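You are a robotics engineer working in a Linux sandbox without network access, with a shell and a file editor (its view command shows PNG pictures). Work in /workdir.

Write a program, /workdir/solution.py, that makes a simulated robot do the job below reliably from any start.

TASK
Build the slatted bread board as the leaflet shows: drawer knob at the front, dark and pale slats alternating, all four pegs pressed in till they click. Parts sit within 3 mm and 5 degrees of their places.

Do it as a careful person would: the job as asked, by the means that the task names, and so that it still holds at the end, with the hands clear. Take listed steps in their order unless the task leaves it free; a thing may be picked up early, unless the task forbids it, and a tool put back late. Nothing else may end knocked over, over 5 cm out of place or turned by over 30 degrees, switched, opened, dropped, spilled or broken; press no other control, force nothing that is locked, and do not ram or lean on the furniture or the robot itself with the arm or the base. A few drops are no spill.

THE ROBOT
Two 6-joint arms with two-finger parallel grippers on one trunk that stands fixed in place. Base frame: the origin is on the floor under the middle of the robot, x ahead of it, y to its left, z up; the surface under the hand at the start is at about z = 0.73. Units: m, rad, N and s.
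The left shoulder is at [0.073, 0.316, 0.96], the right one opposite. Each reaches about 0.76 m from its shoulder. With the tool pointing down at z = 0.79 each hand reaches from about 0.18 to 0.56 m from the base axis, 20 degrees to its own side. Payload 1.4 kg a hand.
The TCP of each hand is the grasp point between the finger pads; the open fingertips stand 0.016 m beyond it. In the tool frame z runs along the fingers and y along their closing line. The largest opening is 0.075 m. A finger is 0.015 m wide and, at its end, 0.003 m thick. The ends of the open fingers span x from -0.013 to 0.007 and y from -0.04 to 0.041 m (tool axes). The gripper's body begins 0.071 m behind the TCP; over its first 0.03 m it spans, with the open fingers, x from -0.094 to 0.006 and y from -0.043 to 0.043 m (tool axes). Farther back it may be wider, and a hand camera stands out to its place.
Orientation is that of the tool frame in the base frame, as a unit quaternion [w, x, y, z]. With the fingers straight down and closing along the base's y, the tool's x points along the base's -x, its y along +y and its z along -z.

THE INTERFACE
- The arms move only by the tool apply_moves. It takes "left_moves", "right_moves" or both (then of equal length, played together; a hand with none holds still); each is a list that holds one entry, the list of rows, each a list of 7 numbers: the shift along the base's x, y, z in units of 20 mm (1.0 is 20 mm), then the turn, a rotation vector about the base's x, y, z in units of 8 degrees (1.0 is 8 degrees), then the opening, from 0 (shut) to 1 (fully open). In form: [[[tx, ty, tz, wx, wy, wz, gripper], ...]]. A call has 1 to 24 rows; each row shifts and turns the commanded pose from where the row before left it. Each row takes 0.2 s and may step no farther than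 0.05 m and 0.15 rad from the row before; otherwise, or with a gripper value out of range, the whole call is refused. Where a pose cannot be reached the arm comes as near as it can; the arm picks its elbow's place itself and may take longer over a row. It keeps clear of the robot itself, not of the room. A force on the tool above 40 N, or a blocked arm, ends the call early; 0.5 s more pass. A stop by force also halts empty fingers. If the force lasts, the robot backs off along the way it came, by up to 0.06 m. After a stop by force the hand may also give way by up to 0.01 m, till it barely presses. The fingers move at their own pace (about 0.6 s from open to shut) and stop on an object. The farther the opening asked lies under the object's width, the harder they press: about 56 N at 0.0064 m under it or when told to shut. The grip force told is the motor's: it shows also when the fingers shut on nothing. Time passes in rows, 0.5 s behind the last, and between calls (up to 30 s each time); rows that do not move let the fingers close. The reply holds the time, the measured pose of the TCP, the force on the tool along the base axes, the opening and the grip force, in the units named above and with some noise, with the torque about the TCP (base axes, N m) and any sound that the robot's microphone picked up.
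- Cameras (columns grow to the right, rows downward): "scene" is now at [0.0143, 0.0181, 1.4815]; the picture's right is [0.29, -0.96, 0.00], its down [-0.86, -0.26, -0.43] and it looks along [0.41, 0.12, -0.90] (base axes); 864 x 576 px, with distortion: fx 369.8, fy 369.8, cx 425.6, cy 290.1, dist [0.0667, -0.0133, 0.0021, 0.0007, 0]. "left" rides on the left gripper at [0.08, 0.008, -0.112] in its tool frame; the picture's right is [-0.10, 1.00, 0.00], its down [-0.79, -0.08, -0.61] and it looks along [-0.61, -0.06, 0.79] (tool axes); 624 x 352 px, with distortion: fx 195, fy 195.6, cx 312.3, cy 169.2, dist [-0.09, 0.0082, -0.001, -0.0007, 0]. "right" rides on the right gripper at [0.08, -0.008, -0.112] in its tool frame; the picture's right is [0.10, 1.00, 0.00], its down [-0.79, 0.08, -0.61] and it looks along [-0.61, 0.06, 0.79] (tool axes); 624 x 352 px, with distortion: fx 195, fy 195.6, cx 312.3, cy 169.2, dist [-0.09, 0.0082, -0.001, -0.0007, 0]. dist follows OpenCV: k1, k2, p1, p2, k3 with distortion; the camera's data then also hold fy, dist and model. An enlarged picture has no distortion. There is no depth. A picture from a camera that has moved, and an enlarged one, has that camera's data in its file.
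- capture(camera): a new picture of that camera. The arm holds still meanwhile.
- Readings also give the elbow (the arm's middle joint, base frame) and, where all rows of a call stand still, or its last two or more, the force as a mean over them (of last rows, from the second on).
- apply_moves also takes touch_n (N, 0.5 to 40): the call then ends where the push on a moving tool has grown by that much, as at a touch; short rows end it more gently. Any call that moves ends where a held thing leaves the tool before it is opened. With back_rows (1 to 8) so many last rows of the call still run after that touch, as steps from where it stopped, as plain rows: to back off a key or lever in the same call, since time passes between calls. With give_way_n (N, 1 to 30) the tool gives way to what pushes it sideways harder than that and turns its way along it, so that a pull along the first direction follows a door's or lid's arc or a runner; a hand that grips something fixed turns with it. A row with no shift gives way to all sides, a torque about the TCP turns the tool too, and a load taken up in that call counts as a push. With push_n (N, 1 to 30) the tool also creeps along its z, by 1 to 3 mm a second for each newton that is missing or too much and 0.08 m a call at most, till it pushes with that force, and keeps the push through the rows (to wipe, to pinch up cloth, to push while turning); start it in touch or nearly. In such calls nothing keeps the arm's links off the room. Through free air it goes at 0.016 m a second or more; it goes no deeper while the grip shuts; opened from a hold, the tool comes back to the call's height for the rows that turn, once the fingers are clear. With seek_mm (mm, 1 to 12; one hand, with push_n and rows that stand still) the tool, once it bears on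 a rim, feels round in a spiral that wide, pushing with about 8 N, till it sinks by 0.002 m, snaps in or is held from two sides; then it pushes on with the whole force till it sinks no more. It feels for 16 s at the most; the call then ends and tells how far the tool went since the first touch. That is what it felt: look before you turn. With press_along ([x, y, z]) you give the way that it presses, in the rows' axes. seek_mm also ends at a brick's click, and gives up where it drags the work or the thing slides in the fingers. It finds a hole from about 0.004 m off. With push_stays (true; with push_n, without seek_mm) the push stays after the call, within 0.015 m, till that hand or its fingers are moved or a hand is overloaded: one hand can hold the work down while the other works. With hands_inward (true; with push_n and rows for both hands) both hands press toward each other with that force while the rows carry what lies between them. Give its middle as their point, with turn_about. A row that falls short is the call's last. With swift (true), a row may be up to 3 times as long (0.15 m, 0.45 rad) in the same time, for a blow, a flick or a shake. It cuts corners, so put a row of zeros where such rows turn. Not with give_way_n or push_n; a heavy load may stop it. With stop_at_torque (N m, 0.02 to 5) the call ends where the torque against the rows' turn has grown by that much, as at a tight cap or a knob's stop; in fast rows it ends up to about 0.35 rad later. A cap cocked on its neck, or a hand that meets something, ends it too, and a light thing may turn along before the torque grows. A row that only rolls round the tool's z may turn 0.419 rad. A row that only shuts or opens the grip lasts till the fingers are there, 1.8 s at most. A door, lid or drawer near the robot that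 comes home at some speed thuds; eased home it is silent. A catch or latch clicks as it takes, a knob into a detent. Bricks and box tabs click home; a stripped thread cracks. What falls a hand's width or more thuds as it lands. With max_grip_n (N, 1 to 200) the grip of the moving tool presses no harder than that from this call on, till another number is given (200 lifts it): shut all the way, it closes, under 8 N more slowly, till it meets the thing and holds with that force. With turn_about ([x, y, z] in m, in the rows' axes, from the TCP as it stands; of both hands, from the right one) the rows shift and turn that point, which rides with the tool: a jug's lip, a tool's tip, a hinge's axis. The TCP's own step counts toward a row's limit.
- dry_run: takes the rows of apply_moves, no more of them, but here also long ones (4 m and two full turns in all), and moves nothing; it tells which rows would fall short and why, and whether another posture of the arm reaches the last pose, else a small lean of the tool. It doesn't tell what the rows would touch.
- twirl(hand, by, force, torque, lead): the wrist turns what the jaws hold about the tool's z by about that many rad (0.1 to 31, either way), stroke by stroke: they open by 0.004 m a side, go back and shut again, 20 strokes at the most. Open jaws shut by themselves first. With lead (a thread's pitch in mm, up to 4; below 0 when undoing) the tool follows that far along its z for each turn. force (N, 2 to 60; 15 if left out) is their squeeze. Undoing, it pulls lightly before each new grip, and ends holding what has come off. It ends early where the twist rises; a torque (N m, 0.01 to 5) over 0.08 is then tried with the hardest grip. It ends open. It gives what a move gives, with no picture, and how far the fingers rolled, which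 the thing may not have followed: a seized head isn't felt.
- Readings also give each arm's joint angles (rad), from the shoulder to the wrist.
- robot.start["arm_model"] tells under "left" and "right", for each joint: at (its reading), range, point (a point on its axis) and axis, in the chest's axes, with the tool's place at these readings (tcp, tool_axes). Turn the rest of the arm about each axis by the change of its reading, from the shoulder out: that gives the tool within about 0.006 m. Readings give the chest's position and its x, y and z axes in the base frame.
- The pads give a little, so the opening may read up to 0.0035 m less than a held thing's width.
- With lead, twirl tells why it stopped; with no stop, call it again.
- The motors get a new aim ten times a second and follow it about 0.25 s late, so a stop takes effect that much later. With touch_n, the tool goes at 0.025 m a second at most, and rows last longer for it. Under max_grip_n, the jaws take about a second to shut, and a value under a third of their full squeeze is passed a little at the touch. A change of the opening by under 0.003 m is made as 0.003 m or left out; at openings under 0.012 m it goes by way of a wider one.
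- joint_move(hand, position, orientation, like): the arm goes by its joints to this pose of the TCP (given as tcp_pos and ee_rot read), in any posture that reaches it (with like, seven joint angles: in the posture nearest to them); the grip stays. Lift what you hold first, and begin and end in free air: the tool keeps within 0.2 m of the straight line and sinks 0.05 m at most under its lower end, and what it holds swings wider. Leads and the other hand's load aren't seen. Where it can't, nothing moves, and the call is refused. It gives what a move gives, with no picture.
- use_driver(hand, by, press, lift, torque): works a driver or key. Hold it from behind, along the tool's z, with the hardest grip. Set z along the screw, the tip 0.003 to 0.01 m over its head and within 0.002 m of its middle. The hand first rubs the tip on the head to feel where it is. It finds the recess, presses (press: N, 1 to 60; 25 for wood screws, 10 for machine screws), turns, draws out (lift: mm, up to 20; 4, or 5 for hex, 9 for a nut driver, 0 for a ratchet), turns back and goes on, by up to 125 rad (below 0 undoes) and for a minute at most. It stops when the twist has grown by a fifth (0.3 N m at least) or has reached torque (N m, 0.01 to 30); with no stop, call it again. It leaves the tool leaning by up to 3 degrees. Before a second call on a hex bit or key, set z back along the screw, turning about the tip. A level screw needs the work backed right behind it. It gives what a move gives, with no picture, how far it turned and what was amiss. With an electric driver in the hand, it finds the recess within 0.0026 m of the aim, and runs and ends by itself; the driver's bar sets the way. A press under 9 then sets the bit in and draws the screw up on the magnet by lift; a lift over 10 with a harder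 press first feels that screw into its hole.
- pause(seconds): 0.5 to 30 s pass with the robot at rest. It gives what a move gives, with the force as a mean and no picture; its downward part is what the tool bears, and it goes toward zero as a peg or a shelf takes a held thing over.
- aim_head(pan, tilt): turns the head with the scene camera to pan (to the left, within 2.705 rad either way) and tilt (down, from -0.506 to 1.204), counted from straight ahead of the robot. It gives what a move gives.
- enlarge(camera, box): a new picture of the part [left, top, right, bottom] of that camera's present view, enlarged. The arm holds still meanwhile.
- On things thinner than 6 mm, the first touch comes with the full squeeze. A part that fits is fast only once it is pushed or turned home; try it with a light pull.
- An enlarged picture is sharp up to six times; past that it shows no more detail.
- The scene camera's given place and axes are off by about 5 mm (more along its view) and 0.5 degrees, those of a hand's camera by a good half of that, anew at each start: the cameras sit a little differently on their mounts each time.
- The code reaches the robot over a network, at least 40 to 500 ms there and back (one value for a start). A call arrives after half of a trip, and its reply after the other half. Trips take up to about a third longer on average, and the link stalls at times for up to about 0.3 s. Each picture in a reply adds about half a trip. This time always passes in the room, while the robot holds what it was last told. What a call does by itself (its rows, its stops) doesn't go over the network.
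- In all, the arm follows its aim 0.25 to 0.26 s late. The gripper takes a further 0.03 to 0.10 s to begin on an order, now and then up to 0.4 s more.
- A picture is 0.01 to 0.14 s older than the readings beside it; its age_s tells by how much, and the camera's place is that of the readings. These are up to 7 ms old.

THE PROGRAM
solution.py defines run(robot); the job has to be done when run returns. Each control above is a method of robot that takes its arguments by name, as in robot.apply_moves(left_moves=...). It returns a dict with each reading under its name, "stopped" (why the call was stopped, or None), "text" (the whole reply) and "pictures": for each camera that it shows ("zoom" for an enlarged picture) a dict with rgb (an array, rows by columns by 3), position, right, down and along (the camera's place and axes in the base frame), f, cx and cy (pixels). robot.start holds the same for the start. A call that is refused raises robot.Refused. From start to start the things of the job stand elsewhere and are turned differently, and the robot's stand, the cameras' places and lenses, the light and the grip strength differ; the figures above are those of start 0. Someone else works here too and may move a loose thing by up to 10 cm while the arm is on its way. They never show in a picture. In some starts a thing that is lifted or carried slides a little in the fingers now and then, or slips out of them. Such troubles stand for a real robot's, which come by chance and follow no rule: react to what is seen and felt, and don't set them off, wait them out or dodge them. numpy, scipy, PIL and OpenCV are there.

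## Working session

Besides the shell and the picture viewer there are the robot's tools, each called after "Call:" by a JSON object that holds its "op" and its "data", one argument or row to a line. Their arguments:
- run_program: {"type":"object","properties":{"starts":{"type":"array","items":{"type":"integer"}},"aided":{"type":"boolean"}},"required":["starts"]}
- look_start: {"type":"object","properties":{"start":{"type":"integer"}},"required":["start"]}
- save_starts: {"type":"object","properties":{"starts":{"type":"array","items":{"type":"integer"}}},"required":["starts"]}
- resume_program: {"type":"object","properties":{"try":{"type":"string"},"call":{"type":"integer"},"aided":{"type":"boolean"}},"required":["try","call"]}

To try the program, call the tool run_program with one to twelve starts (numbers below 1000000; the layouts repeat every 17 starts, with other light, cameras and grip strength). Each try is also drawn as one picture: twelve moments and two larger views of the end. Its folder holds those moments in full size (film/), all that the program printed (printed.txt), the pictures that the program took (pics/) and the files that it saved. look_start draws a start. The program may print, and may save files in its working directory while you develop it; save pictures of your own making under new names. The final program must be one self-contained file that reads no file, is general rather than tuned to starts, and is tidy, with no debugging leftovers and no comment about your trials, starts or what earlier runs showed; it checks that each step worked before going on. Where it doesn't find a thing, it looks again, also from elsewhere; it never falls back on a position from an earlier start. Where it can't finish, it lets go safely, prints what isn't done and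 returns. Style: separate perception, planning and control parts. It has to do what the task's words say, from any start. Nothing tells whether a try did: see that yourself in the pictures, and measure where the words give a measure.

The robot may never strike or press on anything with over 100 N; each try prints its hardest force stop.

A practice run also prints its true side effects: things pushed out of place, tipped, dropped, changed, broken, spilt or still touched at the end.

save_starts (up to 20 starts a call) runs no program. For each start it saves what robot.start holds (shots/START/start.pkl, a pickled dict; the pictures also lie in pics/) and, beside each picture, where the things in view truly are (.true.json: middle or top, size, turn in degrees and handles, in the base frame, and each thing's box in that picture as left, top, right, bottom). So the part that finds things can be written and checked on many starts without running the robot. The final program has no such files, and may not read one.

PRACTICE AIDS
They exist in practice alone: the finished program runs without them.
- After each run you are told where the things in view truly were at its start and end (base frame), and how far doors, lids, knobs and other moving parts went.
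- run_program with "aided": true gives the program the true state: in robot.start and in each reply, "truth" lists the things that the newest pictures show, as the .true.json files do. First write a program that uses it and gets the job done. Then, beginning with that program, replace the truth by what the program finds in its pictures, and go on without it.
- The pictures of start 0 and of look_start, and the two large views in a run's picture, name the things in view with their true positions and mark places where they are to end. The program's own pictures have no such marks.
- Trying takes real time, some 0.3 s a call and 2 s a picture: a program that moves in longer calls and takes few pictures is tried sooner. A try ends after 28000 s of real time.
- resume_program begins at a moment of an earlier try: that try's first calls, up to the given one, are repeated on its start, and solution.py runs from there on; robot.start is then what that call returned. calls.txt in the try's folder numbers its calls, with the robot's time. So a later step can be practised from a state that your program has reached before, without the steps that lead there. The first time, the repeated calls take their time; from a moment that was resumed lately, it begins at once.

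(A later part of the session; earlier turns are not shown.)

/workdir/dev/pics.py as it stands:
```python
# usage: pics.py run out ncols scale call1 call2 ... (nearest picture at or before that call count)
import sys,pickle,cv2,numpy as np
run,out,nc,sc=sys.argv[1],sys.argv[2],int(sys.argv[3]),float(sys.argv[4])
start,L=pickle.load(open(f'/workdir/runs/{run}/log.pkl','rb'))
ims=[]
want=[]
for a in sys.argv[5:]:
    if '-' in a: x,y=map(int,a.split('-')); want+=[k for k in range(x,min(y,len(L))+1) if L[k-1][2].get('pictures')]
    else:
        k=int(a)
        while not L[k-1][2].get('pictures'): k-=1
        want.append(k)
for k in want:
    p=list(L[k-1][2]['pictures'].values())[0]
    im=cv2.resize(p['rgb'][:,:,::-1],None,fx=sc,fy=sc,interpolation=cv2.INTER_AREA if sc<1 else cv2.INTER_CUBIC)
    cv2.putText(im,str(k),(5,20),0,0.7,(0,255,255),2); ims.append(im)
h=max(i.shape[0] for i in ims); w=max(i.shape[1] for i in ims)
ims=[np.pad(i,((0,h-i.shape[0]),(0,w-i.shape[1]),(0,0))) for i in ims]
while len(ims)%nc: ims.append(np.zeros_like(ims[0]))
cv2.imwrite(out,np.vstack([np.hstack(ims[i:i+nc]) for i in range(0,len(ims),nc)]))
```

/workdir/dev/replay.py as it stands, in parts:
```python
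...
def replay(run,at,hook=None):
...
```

View /workdir/tmp/a.png

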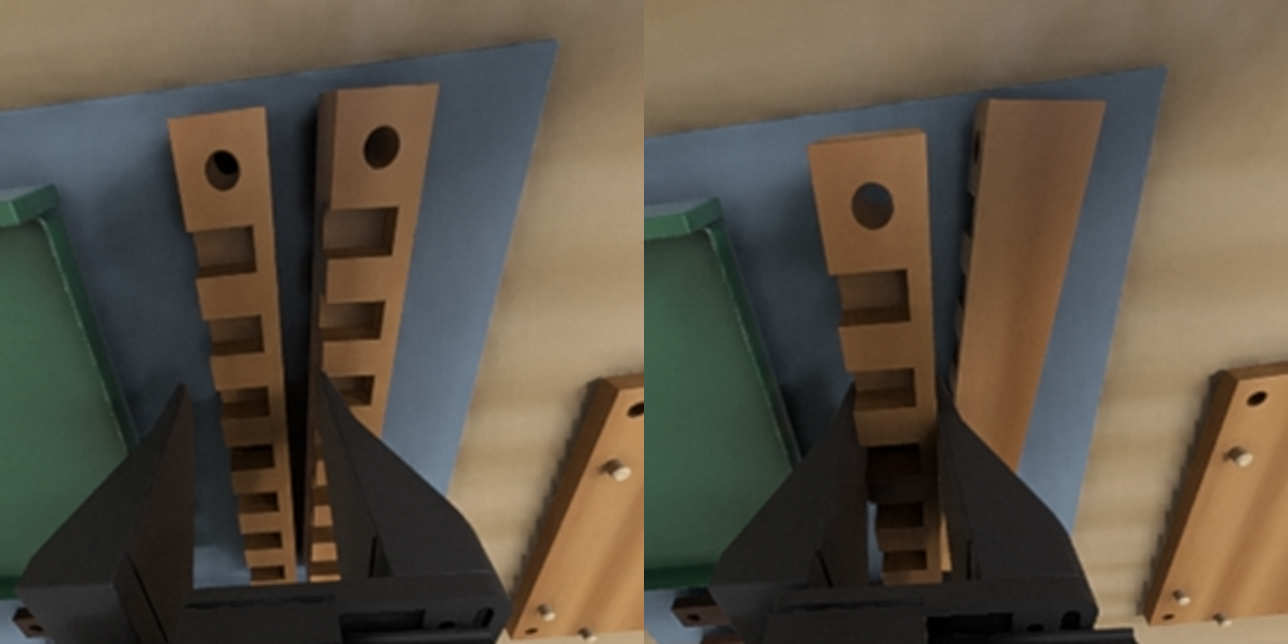

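```bash
cd /workdir; awk '$1>=44 && $1<=95' runs/009_start13/notes.txt | cut -c1-170; echo; awk '$1>=119' runs/009_start10/notes.txt | cut -c1-170
```

```text
44 70 MOVE right rail right 1.25 0 False
47 77 seen rail 0.72 139 [-0.2 -0.1 -0.   0.   0.  -0. ]
49 79 seen rail 0.74 152 [-0.1 -0.1 -0.   0.   0.   0. ]
51 82 shut 23.80 [-1.   0.   0.3  0.  -0.1  0.2]
53 84 held 0.83 103 [-0.9 -0.3  0.7 -0.  -0.  -0.4]
55 88 seen base 0.91 153 [ 0.2  0.1 -0.  -0.  -0.  -0. ]
55 88 held 0.79 95 [ 0.1 -0.1 -0.2 -0.   0.1 -0.2]
57 90 seen base 0.89 185 [ 0.3 -0.  -0.  -0.  -0.   0. ]
57 90 held 0.91 139 [ 0.3 -0.  -0.5  0.1  0.2 -0.1]
60 93 aimed [ 0.1  0.4 -0.1  0.1  0.2 -1.2]
61 94 gate [ 0.1  0.6 -0.8  0.1  0.4 -0.1]
62 98 gate [-0.4 -0.9 -0.9 -0.6  0.2 -0.6]
63 101 gate [-1.1  0.4 -3.6 -1.2  0.7 -2. ]
64 105 gate [-0.5 -1.7 -3.1 -0.8 -0.1 -2.4]
65 106 home [-1.1 -1.9  1.6 -1.4 -0.3  2.8]
67 109 MOVE left rail right 2.49 0 False
69 112 seen rail 0.97 147 [-0.   0.1  0.  -0.  -0.  -0. ]
71 114 seen rail 0.97 142 [ 0.3  0.1  0.  -0.   0.  -0.1]
74 118 shut 23.80 [-0.1 -0.1  0.4 -0.  -0.2 -0.2]
76 119 held 1.00 97 [ 0.2 -0.3 -0.5 -0.4  0.2 -0.2]
78 124 seen base 0.67 209 [-0.4 -0.1  0.  -0.  -0.   0.1]
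78 124 held 0.83 88 [ 0.1  0.  -0.1  0.  -0.   0. ]
81 126 seen base 0.72 177 [ 0.1 -0.5  0.  -0.  -0.   0. ]
81 126 held 0.85 105 [ 0.1 -0.  -0.1  0.   0.   0. ]
84 129 aimed [-0.7 -0.1 -0.8 -0.5 -1.4 -0.8]
85 131 gate [ 0.5  0.6 -4.8  0.7 -0.3 -3.9]
86 132 home [-0.1  0.2 -1.2  0.  -0.3 -0.3]
90 139 board 0.63 [ 0.5  0.2  0.   0.  -0.  -0.1]
90 139 check rail 0.44 [-2.1 -1.  -1.6]
90 139 check rail 0.78 [-0.1 -0.1 -0.2]
90 139 SETBACK a part isn't in its place
94 139 board 0.82 [-0.3  0.2 -0.   0.  -0.   0. ]
94 139 gone rail [  0.4 483. ] [ 563.3 -107.6  761.2]
94 139 found rail [ 552.8 -109.   761.4] 98.67 [-57.2   2.9  -0.1]
94 139 SETBACK no way was found to fit the right rail

119 207 board 0.75 [-1.5 -0.2  0.   0.  -0.   0.3]
119 207 check back 1.00 [ 0.1 -0.   0. ]
119 207 MOVE drawer right 0.04 0 False
121 212 seen drawer 0.91 145 [ 1.6 -0.2 -0.  -0.   0.   0.1]
123 214 seen drawer 0.84 159 [ 0.4  0.  -0.  -0.   0.  -0. ]
125 218 shut 5.80 [-0.5  0.4  0.7 -0.3 -0.1  0.1]
127 220 held 0.88 131 [ 1.6 -0.2 -0.6  0.1 -0.2 -0.2]
129 224 seen base 0.51 207 [ 1.1  0.7  0.  -0.  -0.  -0.5]
129 224 held 0.98 131 [ 0.2 -0.   0.  -0.2 -0.1 -0.2]
131 227 seen base 0.66 210 [-1.2 -0.4 -0.   0.   0.   0.2]
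131 227 held 0.90 49 [-0.3  0.1 -0.1  0.   0.   0.1]
134 231 aimed [-0.3  0.4 -0.6 -0.   0.4 -1. ]
135 234 gate [ -1.4  -2.2 -11.2  -0.5  -2.2 -11.8]
138 238 home [-0.  -2.6 -0.4  0.5 -2.6  1.5]
142 246 board 0.66 [-0.2 -0.2  0.   0.  -0.   0.2]
142 246 check drawer 0.66 [-0.7  2.2 -0.3]
142 246 SETBACK a part isn't in its place
146 246 board 0.87 [ 0.3  0.   0.   0.  -0.   0. ]
146 246 MOVE drawer left 0.04 0 False
148 255 seen drawer 0.98 101 [ 0.7  0.4 -0.  -0.   0.   0.2]
150 257 seen drawer 0.96 97 [-0.3  0.4 -0.   0.   0.   0.1]
152 261 shut 5.60 [ 0.1  0.6 -0.3 -0.3  0.   0.1]
153 263 STOP stopped in row 6 (left hand): the held thing left the tool; the commanded pose is now the 
153 263 SETBACK the drawer slipped out of the fingers
159 270 board 0.70 [-0.2 -0.   0.   0.  -0.   0. ]
159 270 gone drawer [  0.4 556. ] [378.3  25.2 804. ]
159 270 found drawer [375.9  26.5 761.1] -87.90 [-0.   0.  57.3]
159 270 MOVE drawer left 0.04 0 False
161 278 seen drawer 0.96 112 [ 0.8  0.4 -0.  -0.   0.  -0.1]
163 281 seen drawer 0.93 116 [-0.4  0.5 -0.  -0.   0.   0.1]
165 284 shut 5.60 [ 0.1  0.1 -0.6 -0.  -0.1 -0.1]
167 286 held 0.87 134 [ 4.  -0.2 -1.   1.  -1.   0.5]
169 289 seen base 0.64 179 [-0.2 -0.7  0.   0.   0.  -0.4]
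169 289 held 0.82 131 [ 0.5 -0.1 -0.3  0.1 -0.1  0.2]
172 292 look? 0.55 175 [-0.6  0.2  0.4  0.   0.1 -0.2]
172 292 seen base 0.52 176 [ 0.1 -0.2  0.   0.  -0.  -0.2]
172 292 held 0.74 65 [-0.6  0.   0.   0.1 -0.  -0.1]
175 296 aimed [ 0.4 -0.2  0.4  0.2 -0.2  0.3]
176 300 gate [ -0.7   2.1 -13.2  -1.3   2.1 -12.3]
179 303 home [-0.4 -0.2 -0.2 -1.  -0.3  0.3]
183 311 board 0.70 [ 0.9  0.5  0.  -0.  -0.   0.6]
183 311 check drawer 0.76 [ 0.6 -0.5 -0.4]
183 311 MOVE dark slat 7 left 0.67 0 False
185 316 seen dark 0.89 57 [ 0.2  0.2  0.  -0.  -0.  -0.1]
187 318 seen dark 0.85 61 [-0.3  0.   0.  -0.  -0.   0.1]
189 322 shut 11.00 [ 0.5 -0.1  1.  -0.3  0.2  0.1]
191 324 held 0.96 28 [ 1.1 -0.1  0.1  0.   0.2 -0.1]
194 332 seen base 0.87 354 [-0.2  0.1  0.   0.   0.   0.1]
194 332 held 0.71 28 [ 0.2  0.  -0.   0.  -0.1  0.1]
196 335 seen base 0.89 274 [ 0.1 -0.1  0.   0.  -0.  -0.1]
196 335 held 0.67 27 [ 0.   0.   0.  -0.   0.1 -0. ]
199 339 aimed [-0.9 -0.5 -1.3 -0.8 -0.6 -1.9]
200 342 gate [ 0.1 -0.7 -4.9 -1.4 -0.8 -3.5]
201 343 home [-0.1 -1.3  1.3 -1.4 -1.4  2.9]
203 346 MOVE dark slat 5 left 0.04 0 False
205 350 seen dark 0.68 57 [-0.  -0.3  0.   0.   0.   0. ]
207 353 seen dark 0.65 60 [-0.2 -0.1  0.   0.   0.  -0.1]
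209 356 shut 11.00 [ 1.3 -0.3  0.7 -0.  -0.   0. ]
211 358 held 1.00 19 [ 0.5 -0.1 -0.1 -0.   0.1 -0.2]
213 362 seen base 0.84 341 [ 0.   0.3  0.   0.  -0.   0.2]
213 362 held 0.89 19 [-0. -0. -0. -0. -0.  0.]
215 365 seen base 0.67 535 [ 0.1  0.6 -0.  -0.  -0.  -0.1]
215 365 held 0.84 32 [-0.2 -0.  -0.1 -0.   0.1  0. ]
218 369 aimed [ 0.7 -0.1 -0.2 -0.  -0.1  0.1]
219 373 gate [ 0.3  1.  -3.6  0.5  1.  -2.1]
220 376 gate [ 0.7  1.4 -3.7  0.9  1.4 -2.5]
221 379 gate [ 0.2  1.7 -5.9  0.7  1.7 -3.3]
222 381 home [-0.   1.7  3.2  0.4  1.7  6.1]
222 381 SETBACK the dark didn't go right in
225 386 held 1.00 20 [ 0.1  0.   0.   0.   0.1 -0. ]
235 399 board 0.75 [-0.6 -0.6  0.   0.  -0.  -0. ]
235 399 check dark 0.96 [-2.3  1.   1.4]
235 399 MOVE dark slat 7 left 0.85 0 False
237 407 seen dark 0.93 54 [ 0.   0.2  0.  -0.   0.   0. ]
239 410 seen dark 0.87 62 [-0.2 -0.1  0.  -0.  -0.  -0. ]
241 413 shut 11.00 [-0.2  0.2  0.8 -0.1  0.3  0.1]
243 415 held 1.00 24 [-0.2 -0.1 -0.  -0.   0.1 -0.1]
246 424 seen base 0.90 333 [ 0.3  0.7  0.   0.   0.  -0. ]
246 424 held 0.56 18 [ 0.3  0.   0.   0.  -0.1  0. ]
248 427 seen base 0.91 280 [ 0.3  0.1  0.  -0.  -0.  -0. ]
248 427 held 0.50 18 [-0.2  0.1  0.1  0.  -0.   0. ]
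248 427 held 0.73 30 [ 4.  -0.2 -3.3 -0.2 -0.5  0.1]
251 431 aimed [-0.5  0.5  1.3  0.3  0.5  0.4]
252 434 gate [3.5 0.3 2.6 3.  0.3 1.4]
253 438 gate [ 3.2 -0.1  2.7  2.7 -0.1  0.7]
254 442 gate [3.1 0.4 2.6 2.3 0.4 1. ]
255 446 gate [3.5 1.1 2.4 2.7 1.1 1.2]
259 450 seen base 0.89 270 [-0.1  0.1 -0.  -0.  -0.  -0. ]
259 450 held 0.54 24 [-1.8  0.1 -0.1  0.   0.2  0.1]
259 450 held 0.65 20 [-1.2  0.2  0.3  0.1  1.9  0.4]
262 453 aimed [1.  1.1 1.6 0.3 1.  0.1]
263 457 gate [ 2.1 -1.6  1.1  2.5 -1.5  3.4]
264 460 gate [ 1.6 -1.7  1.1  2.6 -1.7  3.2]
265 464 gate [ 1.4 -1.7  1.3  3.2 -1.6  2.7]
266 468 gate [ 1.2 -1.6  1.6  3.5 -1.5  2.7]
269 471 seen base 0.90 273 [ 0.7 -0.6 -0.  -0.  -0.  -0.1]
269 471 held 0.71 31 [-0.5 -0.3 -0.4 -0.   0.3 -0.1]
272 475 aimed [-0.   0.9  1.1  0.8  0.8  0.4]
273 478 gate [ 2.1 -1.5  1.4  1.7 -1.6  2.8]
274 481 gate [ 2.  -1.7  1.6  1.8 -1.7  2.4]
275 484 gate [ 1.9 -1.8  1.7  1.9 -1.8  2.2]
276 489 gate [ 1.8 -1.3  1.5  2.1 -1.3  2.5]
277 490 SETBACK the dark didn't go in
281 500 held 0.96 25 [-1.   0.2  0.4  0.  -0.3  0.2]
291 511 board 0.83 [-0.8 -0.3  0.   0.  -0.   0.1]
291 511 SETBACK no way was found to fit the dark slat 7
```

```bash
cd /workdir; awk '$1>=117' runs/009_start5/notes.txt | cut -c1-170
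```

```text
117 216 board 0.75 [-1.4 -0.7  0.   0.  -0.   0.2]
117 216 check back 1.00 [0.1 0.  0.1]
117 216 MOVE drawer right 0.04 0 False
119 222 seen drawer 0.64 132 [-4.6 -0.6 -0.  -0.  -0.  -0.5]
121 225 seen drawer 0.71 152 [ 0.2  0.3 -0.   0.  -0.   0.2]
123 228 shut 8.50 [ 0.8 -1.6 -0.1  0.3  0.1 -0.3]
123 228 SETBACK the fingers missed the drawer
130 236 board 0.75 [-0.   0.1  0.   0.  -0.   0. ]
130 236 gone drawer [  0.5 346. ] [ 382.9 -363.4  755. ]
130 236 found drawer [ 382.9 -358.   755. ] 89.72 [-0.   0.  57.3]
130 236 MOVE drawer right 0.04 0 False
132 245 seen drawer 0.70 131 [-4.5 -0.7 -0.  -0.  -0.  -0.5]
134 248 seen drawer 0.69 154 [ 0.3  0.3 -0.   0.  -0.   0.1]
136 251 shut 5.60 [-0.1  0.5 -1.4 -0.2  0.1 -0.1]
138 254 held 0.83 138 [-0.5  0.5  0.3  0.3  0.4  0.5]
141 262 seen base 0.65 172 [ 1.3  0.7  0.   0.   0.  -0.2]
141 262 held 0.68 130 [ 0.4 -0.3  0.3  0.2  0.6  0.3]
144 266 seen base 0.58 157 [ 0.8  0.6 -0.   0.   0.   0. ]
144 266 held 0.49 89 [ 0.7 -0.6 -0.   0.1  0.  -0. ]
144 266 held 0.77 82 [ 8.1 -0.8 -3.2 -0.4  4.1 -0.6]
147 271 aimed [-0.5 -0.2 -0.  -0.7 -0.2  0.5]
148 275 gate [  0.3  -1.3 -10.8   0.7  -1.3 -12.3]
151 279 home [ 2.  -0.8  3.4  1.9 -0.8  3.5]
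155 287 board 0.65 [-2.5 -1.2  0.   0.  -0.   0.1]
155 287 check drawer 0.83 [-1.2  2.5 -0. ]
155 287 SETBACK a part isn't in its place
159 287 board 0.86 [ 0.4  0.   0.   0.  -0.   0.1]
159 287 MOVE drawer left 0.04 0 False
161 297 seen drawer 0.98 92 [ 0.5  0.5 -0.   0.   0.   0.1]
163 299 seen drawer 0.95 100 [ 0.3  0.1 -0.   0.   0.   0.1]
165 303 shut 5.60 [-0.6  0.3 -0.3 -0.1 -0.  -0. ]
167 305 held 0.87 130 [ 4.9 -0.2 -1.1  0.4 -1.1  0.3]
169 308 seen base 0.58 169 [ 0.4 -0.8  0.   0.  -0.  -0.4]
169 308 held 0.82 131 [ 0.4 -0.  -0.4  0.1  0.   0.1]
171 311 seen base 0.90 131 [-0.4 -0.   0.  -0.  -0.   0.1]
171 311 held 0.96 51 [-3.4  0.1 -0.3  0.1  0.3 -0.1]
174 315 aimed [-0.1 -0.1 -0.5 -0.4 -0.2 -0.5]
175 319 gate [ -0.3  -1.1 -12.7  -0.9  -1.1 -10.9]
178 323 home [-0.3 -1.3  0.1 -0.6 -1.4  1.1]
182 332 board 0.67 [ 0.2  0.5  0.   0.  -0.   0.3]
182 332 check drawer 0.83 [ 0.5 -1.3 -0.3]
182 332 MOVE dark slat 7 left 0.79 0 False
184 337 seen dark 0.85 61 [ 0.1 -0.1  0.  -0.   0.   0. ]
186 339 seen dark 0.90 69 [-0.2  0.   0.  -0.  -0.  -0. ]
188 343 shut 11.10 [ 0.6 -0.7 -0.8 -0.2  0.   0. ]
190 345 held 0.98 41 [ 0.4 -0.1  0.1 -0.1  0.1 -0.3]
193 354 seen base 0.82 363 [ 0.5  0.4  0.   0.  -0.   0. ]
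193 354 held 0.68 38 [ 0.4 -0.  -0.1  0.  -0.1  0. ]
195 357 seen base 0.87 291 [ 0.2  0.3  0.   0.  -0.  -0. ]
195 357 held 0.86 50 [ 0.   0.  -0.1  0.   0.1 -0. ]
197 361 aimed [ 0.1  0.  -0.8 -0.4 -0.  -0.7]
198 364 gate [ 0.  -0.4 -4.   0.  -0.4 -3.8]
199 365 home [ 0.2 -1.7  1.3  0.1 -1.7  1.5]
201 369 MOVE dark slat 5 left 0.04 0 False
203 374 seen dark 0.71 55 [-0.  -0.4  0.   0.   0.   0. ]
205 377 seen dark 0.66 58 [-0.1 -0.   0.   0.   0.   0. ]
207 381 shut 11.10 [ 0.4 -0.2  0.   0.1 -0.2  0. ]
209 383 held 1.00 27 [-0.2 -0.  -0.  -0.   0.2 -0.2]
211 388 seen base 0.60 402 [-0.3  0.7 -0.   0.  -0.   0.1]
211 388 held 0.93 27 [ 0.1  0.  -0.1  0.   0.   0. ]
213 391 seen base 0.61 446 [ 0.1 -0.1  0.   0.  -0.  -0. ]
213 391 held 0.86 36 [-0.   0.  -0.2  0.   0.1  0. ]
216 395 aimed [-0.7  0.7 -1.  -0.9  0.7 -1.3]
217 399 gate [ 1.8 -0.1 -5.1  0.4 -0.2 -5.7]
218 400 home [ 1.9  0.3  0.1  0.3  0.2 -0.2]
220 403 MOVE dark slat 3 left 0.04 0 False
222 407 seen dark 0.70 57 [ 0.3 -0.3  0.   0.   0.  -0.1]
224 410 seen dark 0.68 63 [-0.3 -0.1  0.   0.   0.   0. ]
226 414 shut 11.10 [-0.2  1.  -0.8  0.   0.1 -0.1]
228 416 held 1.00 31 [ 0.1 -0.   0.  -0.  -0.   0.1]
230 421 seen base 0.76 391 [-0.   0.1  0.  -0.  -0.   0. ]
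230 421 held 0.86 29 [ 0. -0. -0. -0.  0. -0.]
232 424 seen base 0.75 555 [-0.2  0.2  0.  -0.  -0.   0. ]
232 424 held 0.85 40 [-0.3 -0.  -0.1 -0.   0.   0. ]
235 429 aimed [-0.2  0.3 -0.3 -0.6  0.3 -0.4]
236 432 gate [ 0.9  0.4 -7.   0.3  0.4 -6. ]
237 434 home [ 1.2  0.5 -0.7  0.6  0.5  0.6]
239 436 MOVE dark slat 1 left 0.04 0 False
241 441 seen dark 0.65 57 [ 0.2 -0.3 -0.   0.   0.   0. ]
243 444 seen dark 0.70 64 [0.1 0.2 0.  0.  0.  0. ]
245 448 shut 11.10 [-0.2 -0.4 -0.7 -0.3 -0.2  0.2]
247 450 held 1.00 32 [-0.5 -0.1  0.1 -0.   0.  -0.2]
249 456 seen base 0.77 495 [ 0.3  0.3  0.  -0.  -0.   0. ]
249 456 held 0.87 30 [-0. -0. -0. -0. -0.  0.]
252 460 seen base 0.76 642 [-0.  -0.4  0.  -0.  -0.  -0.1]
252 460 held 0.85 39 [-0.2 -0.  -0.2  0.  -0.   0.1]
255 464 aimed [-0.1  0.4 -0.4 -0.5  0.4  0.4]
256 468 gate [ 0.3  0.9 -2.9  1.7  1.  -2.1]
257 471 gate [ 1.   1.1 -4.8  1.7  1.1 -4.2]
258 472 home [0.8 1.7 4.5 1.5 1.7 5.9]
258 472 SETBACK the dark didn't go right in
261 479 held 1.00 32 [ 0.3  0.1 -0.   0.   0.2 -0. ]
270 492 board 0.78 [-1.  -1.1  0.   0.  -0.   0. ]
270 492 check dark 0.89 [-3.8  1.6  2. ]
270 492 check dark 0.97 [0.1 0.  0.1]
270 492 check dark 0.97 [ 0.2 -0.9  0.3]
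270 492 SETBACK no way was found to fit the dark slat 7
274 492 board 0.85 [ 0. -0.  0.  0. -0.  0.]
274 492 SETBACK no way was found to fit the dark slat 7
```

```bash
cd /workdir; python3 dev/pics.py 009_start5 tmp/a.png 2 1.0 193 195 211 213 249 252
```

```text
(no output)
```

View /workdir/tmp/a.png

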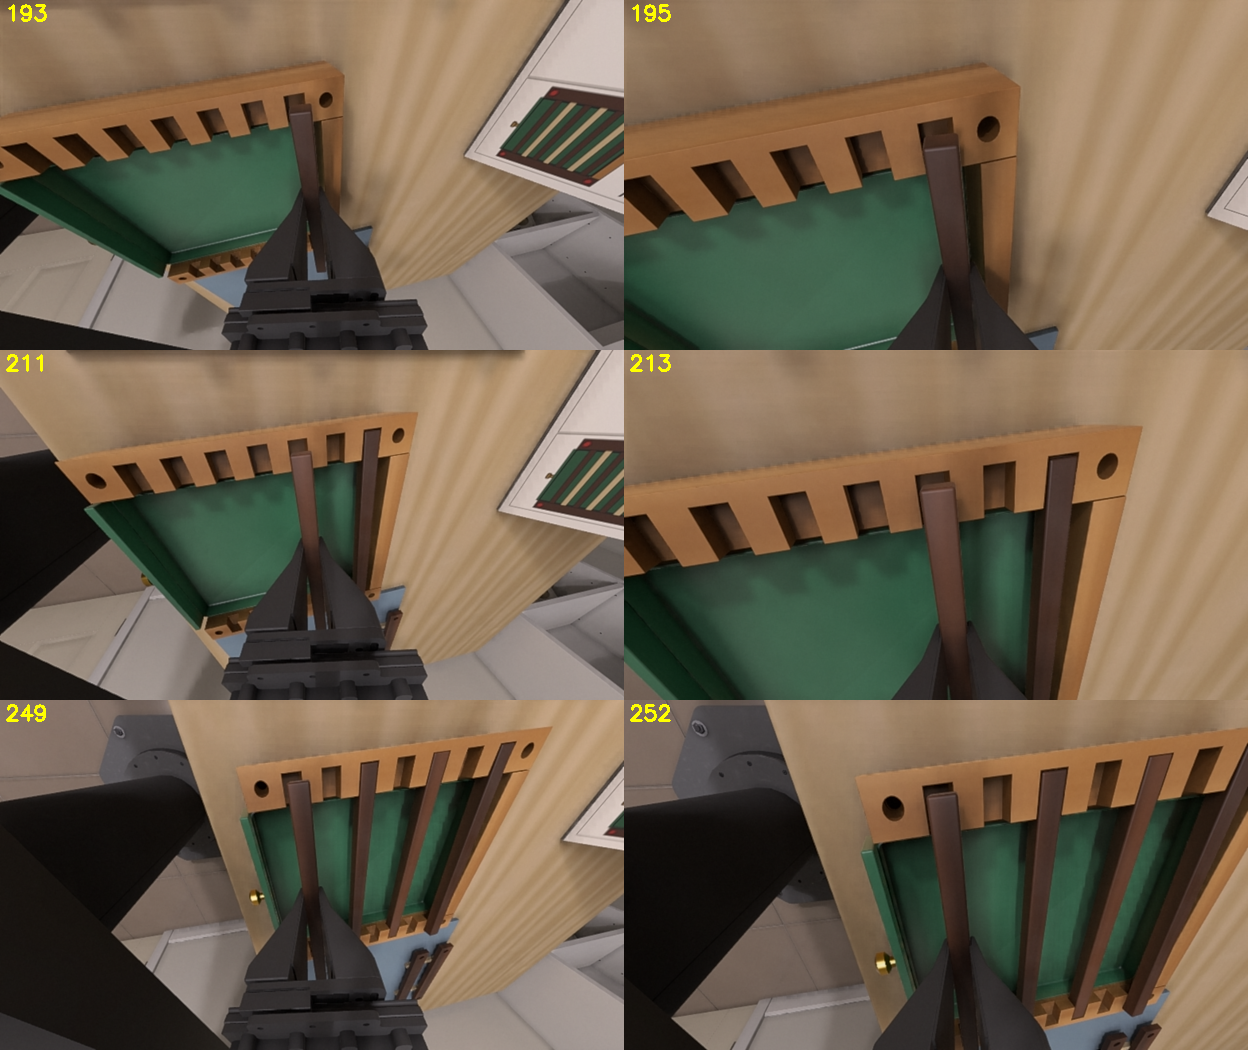

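```bash
cd /workdir; awk '($1>=68 && $1<=84) || ($1>=293&&$1<=322) || $1>=355' runs/009_start4/notes.txt | cut -c1-150; python3 dev/pics.py 009_start4 tmp/a.png 3 0.68 70 72 297 299 301 308 393 397 401
```

```text
68 123 board 0.88 [-0.1  2.2 -0.   0.  -0.   1.2]
68 123 MOVE back rail left 6.11 -15 False
70 130 seen back 0.59 75 [ 0.9 -0.4  0.  -0.  -0.   0.1]
72 132 seen back 0.49 82 [-0.1  0.3  0.  -0.  -0.   0.1]
72 132 SETBACK the back isn't where it was
78 140 board 0.81 [-0.   0.1 -0.   0.  -0.  -0. ]
79 140 board 0.89 [ 0.  -0.1 -0.   0.  -0.  -0. ]
79 140 MOVE back rail left 6.09 -15 False
81 150 seen back 0.64 74 [ 1.  -0.9  0.  -0.  -0.   0.1]
83 152 seen back 0.51 82 [-0.2  0.1  0.  -0.  -0.  -0.2]
293 538 MOVE left keeper right 11.23 -8 True
295 544 seen keeper 1.00 40 [-0.2  0.3 -0.  -0.  -0.   0.2]
297 546 seen keeper 0.92 53 [ 0.   0.  -0.   0.  -0.   0.1]
299 550 shut 23.50 [-0.5  0.7 -1.2 -0.2  0.2  0.2]
301 552 look? 1.00 32 [ 0.1 -0.8  0.7  0.1  0.  -0. ]
301 552 look? 1.00 32 [ 0.1 -0.5  1.4  0.3  0.1 -0. ]
301 552 SETBACK the right camera doesn't show what it should
304 556 look? 0.86 35 [ 1.2 -1.   0.2  0.2  0.1  0.2]
304 556 held 0.81 36 [-2.4  0.1 -0.4 -0.1 -0.2  0.2]
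305 558 SETBACK something holds the right hand back
308 562 look? 1.00 29 [-0.3 -1.8  0.2  0.1 -0.  -0.1]
308 562 look? 1.00 29 [-0.4 -1.8  0.3  0.2 -0.  -0.1]
308 562 SETBACK the right camera doesn't show what it should
311 566 held 0.77 44 [-0.3  0.  -0.4  0.   0.1 -0. ]
321 578 board 0.85 [ 0.2  0.8 -0.   0.   0.  -0. ]
321 578 check keeper 0.98 [ 1.4 -0.3 -0.1]
321 578 MOVE left keeper right 11.04 -8 True
355 647 board 0.77 [ 0.4 -0.9  0.  -0.   0.  -0.2]
355 647 check keeper 0.91 [ 0.2 -0.3  0.1]
355 647 MOVE back right peg left 0.08 0 False
357 652 seen peg 1.00 19 [ 0.1  0.4 -0.   0.   0.   0. ]
359 655 seen peg 0.86 21 [-0.1  0.2 -0.   0.   0.   0. ]
361 659 shut 14.50 [ 0.3 -0.4 -0.4  0.1  0.2 -0.1]
363 661 held 0.73 26 [-0.8  0.1  0.5 -0.1 -0.8  0. ]
365 666 seen base 0.87 371 [-0.4 -0.2 -0.  -0.  -0.   0. ]
365 666 held 0.88 24 [-0.  -0.1  0.1  0.  -0.1 -0. ]
367 668 seen base 0.90 231 [-0.7  0.7 -0.  -0.   0.   0.1]
367 668 held 0.83 58 [-0.3 -0.   0.1 -0.2  0.   0. ]
370 673 aimed [ 0.  -0.4 -0.3]
371 675 gate [-0.2 -0.4 -1.8]
372 678 gate [-1.2 -0.3 -3.6]
373 681 home [-0.7 -1.3  3.7]
376 684 seen peg 0.44 18 [ 0.1 -0.2  0.6  0.   0.   0. ]
376 684 peg z 16.00
376 684 MOVE back left peg left 0.00 0 False
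378 688 seen peg 1.00 21 [ 0.1  0.2 -0.   0.   0.   0. ]
380 691 seen peg 1.00 22 [ 0.1 -0.1 -0.   0.   0.   0. ]
382 695 shut 14.50 [ 0.8 -0.1 -0.4 -0.1 -0.  -0.1]
384 697 held 0.88 26 [-0.4 -0.1  0.6 -0.1 -1.1  0. ]
386 701 seen base 0.87 541 [ 0.3 -0.1 -0.   0.   0.  -0.2]
386 701 held 0.92 26 [-0.2 -0.1  0.1  0.  -0.1 -0. ]
388 704 seen base 0.73 372 [ 0.6 -0.2 -0.   0.  -0.   0.1]
388 704 held 0.81 59 [-0.6  0.   0.1 -0.   0.3  0. ]
390 707 aimed [-0.3  0.3 -1.1]
391 709 gate [-0.5  0.5 -1.4]
392 712 gate [-0.2  0.  -1. ]
393 716 gate [-0.   0.1 -1.3]
394 719 gate [ 0.4  1.4 -1. ]
398 723 seen base 0.66 413 [-0.   0.3  0.   0.  -0.   0.1]
398 723 held 0.81 58 [-0.2 -0.   0.2 -0.   0.1  0. ]
400 726 aimed [-0.3 -0.2  0.5]
401 728 gate [ 0.1  0.  -1.7]
402 731 gate [ 0.2 -0.3 -1.7]
403 735 gate [ 0.4 -0.4 -1.8]
404 738 gate [ 0.7 -0.7 -4.5]
405 741 home [29.5 -4.6 11.8]
405 741 SETBACK the peg didn't go right in
```

View /workdir/tmp/a.png

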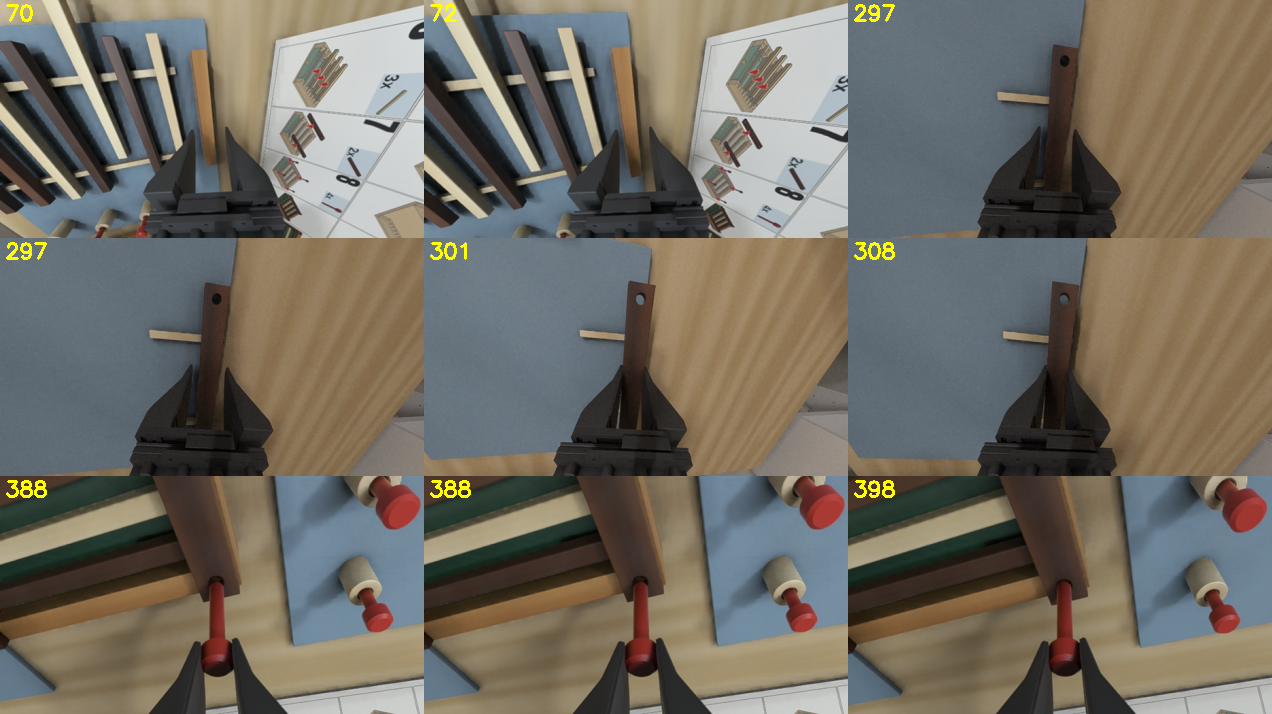

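```bash
cd /workdir; cp -r src bak/src_b; mkdir -p snaps; cd dev; cat > snap.py <<'E'
# snapshots of the model just before each find_part / find_load of a logged run
from replay import *
run=sys.argv[1]; out=[]
def hook(job):
    ey=job.eyes
    def keep(tag,hand,view,part,doubt):
        im=view.image; view.image=None
        out.append((job.robot.k,tag,copy.deepcopy((view,job.table,hand.bodies,hand.frame,hand.load,part,doubt)))); view.image=im
    fp,fl=ey.find_part,ey.find_load
    def find_part(hand,view,part,doubt): keep('part',hand,view,part,doubt); return fp(hand,view,part,doubt)
    def find_load(hand,view,doubt): keep('load',hand,view,hand.load,doubt); return fl(hand,view,doubt)
    ey.find_part,ey.find_load=find_part,find_load
import __main__,lib
lib.PATIENCE=5
replay(run,[9999],hook)
pickle.dump(out,open(f'/workdir/snaps/{run}.pkl','wb')); print(run,len(out))
E
(for s in 2 10 0; do python3 snap.py 009_start$s; done > ../tmp/s1.log 2>&1 &) ; (for s in 4 5 13; do python3 snap.py 009_start$s; done > ../tmp/s2.log 2>&1 &); sleep 420; cat ../tmp/s1.log ../tmp/s2.log; ls -la ../snaps
```

```text
009_start2 137
009_start10 70
009_start0 12
009_start4 122
009_start5 72
009_start13 20
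total 280616
drwxr-xr-x  2 agent agent     4096 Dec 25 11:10 .
drwxr-xr-x 11 agent agent     4096 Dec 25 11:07 ..
-rw-r--r--  1 agent agent  8077021 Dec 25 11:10 009_start0.pkl
-rw-r--r--  1 agent agent 46453707 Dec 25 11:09 009_start10.pkl
-rw-r--r--  1 agent agent 13370270 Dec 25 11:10 009_start13.pkl
-rw-r--r--  1 agent agent 90787593 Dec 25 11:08 009_start2.pkl
-rw-r--r--  1 agent agent 80862575 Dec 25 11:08 009_start4.pkl
-rw-r--r--  1 agent agent 47777177 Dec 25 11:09 009_start5.pkl
```

```bash
cd /workdir; python3 dev/pics.py 009_start2 tmp/a.png 2 1.0 418 426 446 450; python3 - <<'E'
import pickle,numpy as np
np.set_printoptions(precision=1,suppress=True,linewidth=200)
s,L=pickle.load(open('/workdir/runs/009_start2/log.pkl','rb'))
for k in list(range(419,426))+list(range(446,453)):
    n,kw,r=L[k]
    if n=='apply_moves': print(k+1,(np.array(kw['left_moves'][0])*[20,20,20,8,8,8,75])[:,:6].sum(0), np.array(r['left_tcp_pos'])*1e3,r['left_wrist_force'],r['left_width'])
E
```

```text
420 [ 0.4 -0.1  0.6 -0.  -0.  -0. ] [491.9 -63.5 858.1] [-0.9, 1.2, -0.6] 0.0142
421 [-0.   0.1 -5.7  0.   0.1 -0. ] [492.4 -63.  855.1] [-3.8, 2.2, 3.2] 0.0142
422 [-0.  0.  0.  0. -0. -0.] [493.  -63.9 853.4] [-0.2, -0.2, -0.5] 0.0142
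423 [ -0.1  -0.4 -30.    0.    0.    0. ] [493.1 -64.5 827.6] [-1.4, 1.1, 6.1] 0.0142
424 [0. 0. 0. 0. 0. 0.] [493.2 -64.6 828.9] [-0.5, 0.0, 0.7] 0.0222
425 [ 0.   0.2 15.   0.   0.   0. ] [492.5 -64.6 838.3] [3.5, -1.2, -0.1] 0.0222
447 [-242.   128.1  -37.2  -37.8   18.6  106.1] [248.6 235.9 845.2] [1.3, -0.9, 1.8] 0.0294
449 [  1.    1.3 -53.2  -0.5  -0.1   0.2] [248.9 236.2 827.7] [-0.5, -0.2, 1.3] 0.0294
451 [  0.    1.  -45.3  -0.4   0.    0.1] [249.2 236.5 822.3] [0.7, -0.5, -0.3] 0.0294
452 [  0.1   0.7 -34.7  -0.4  -0.1   0.1] [248.7 237.3 817.6] [-0.2, 0.0, 0.3] 0.0294
453 [-0.2  0.  35.5  0.   0.   0. ] [249.8 236.1 852.6] [-0.7, 0.3, -0.4] 0.0294
```

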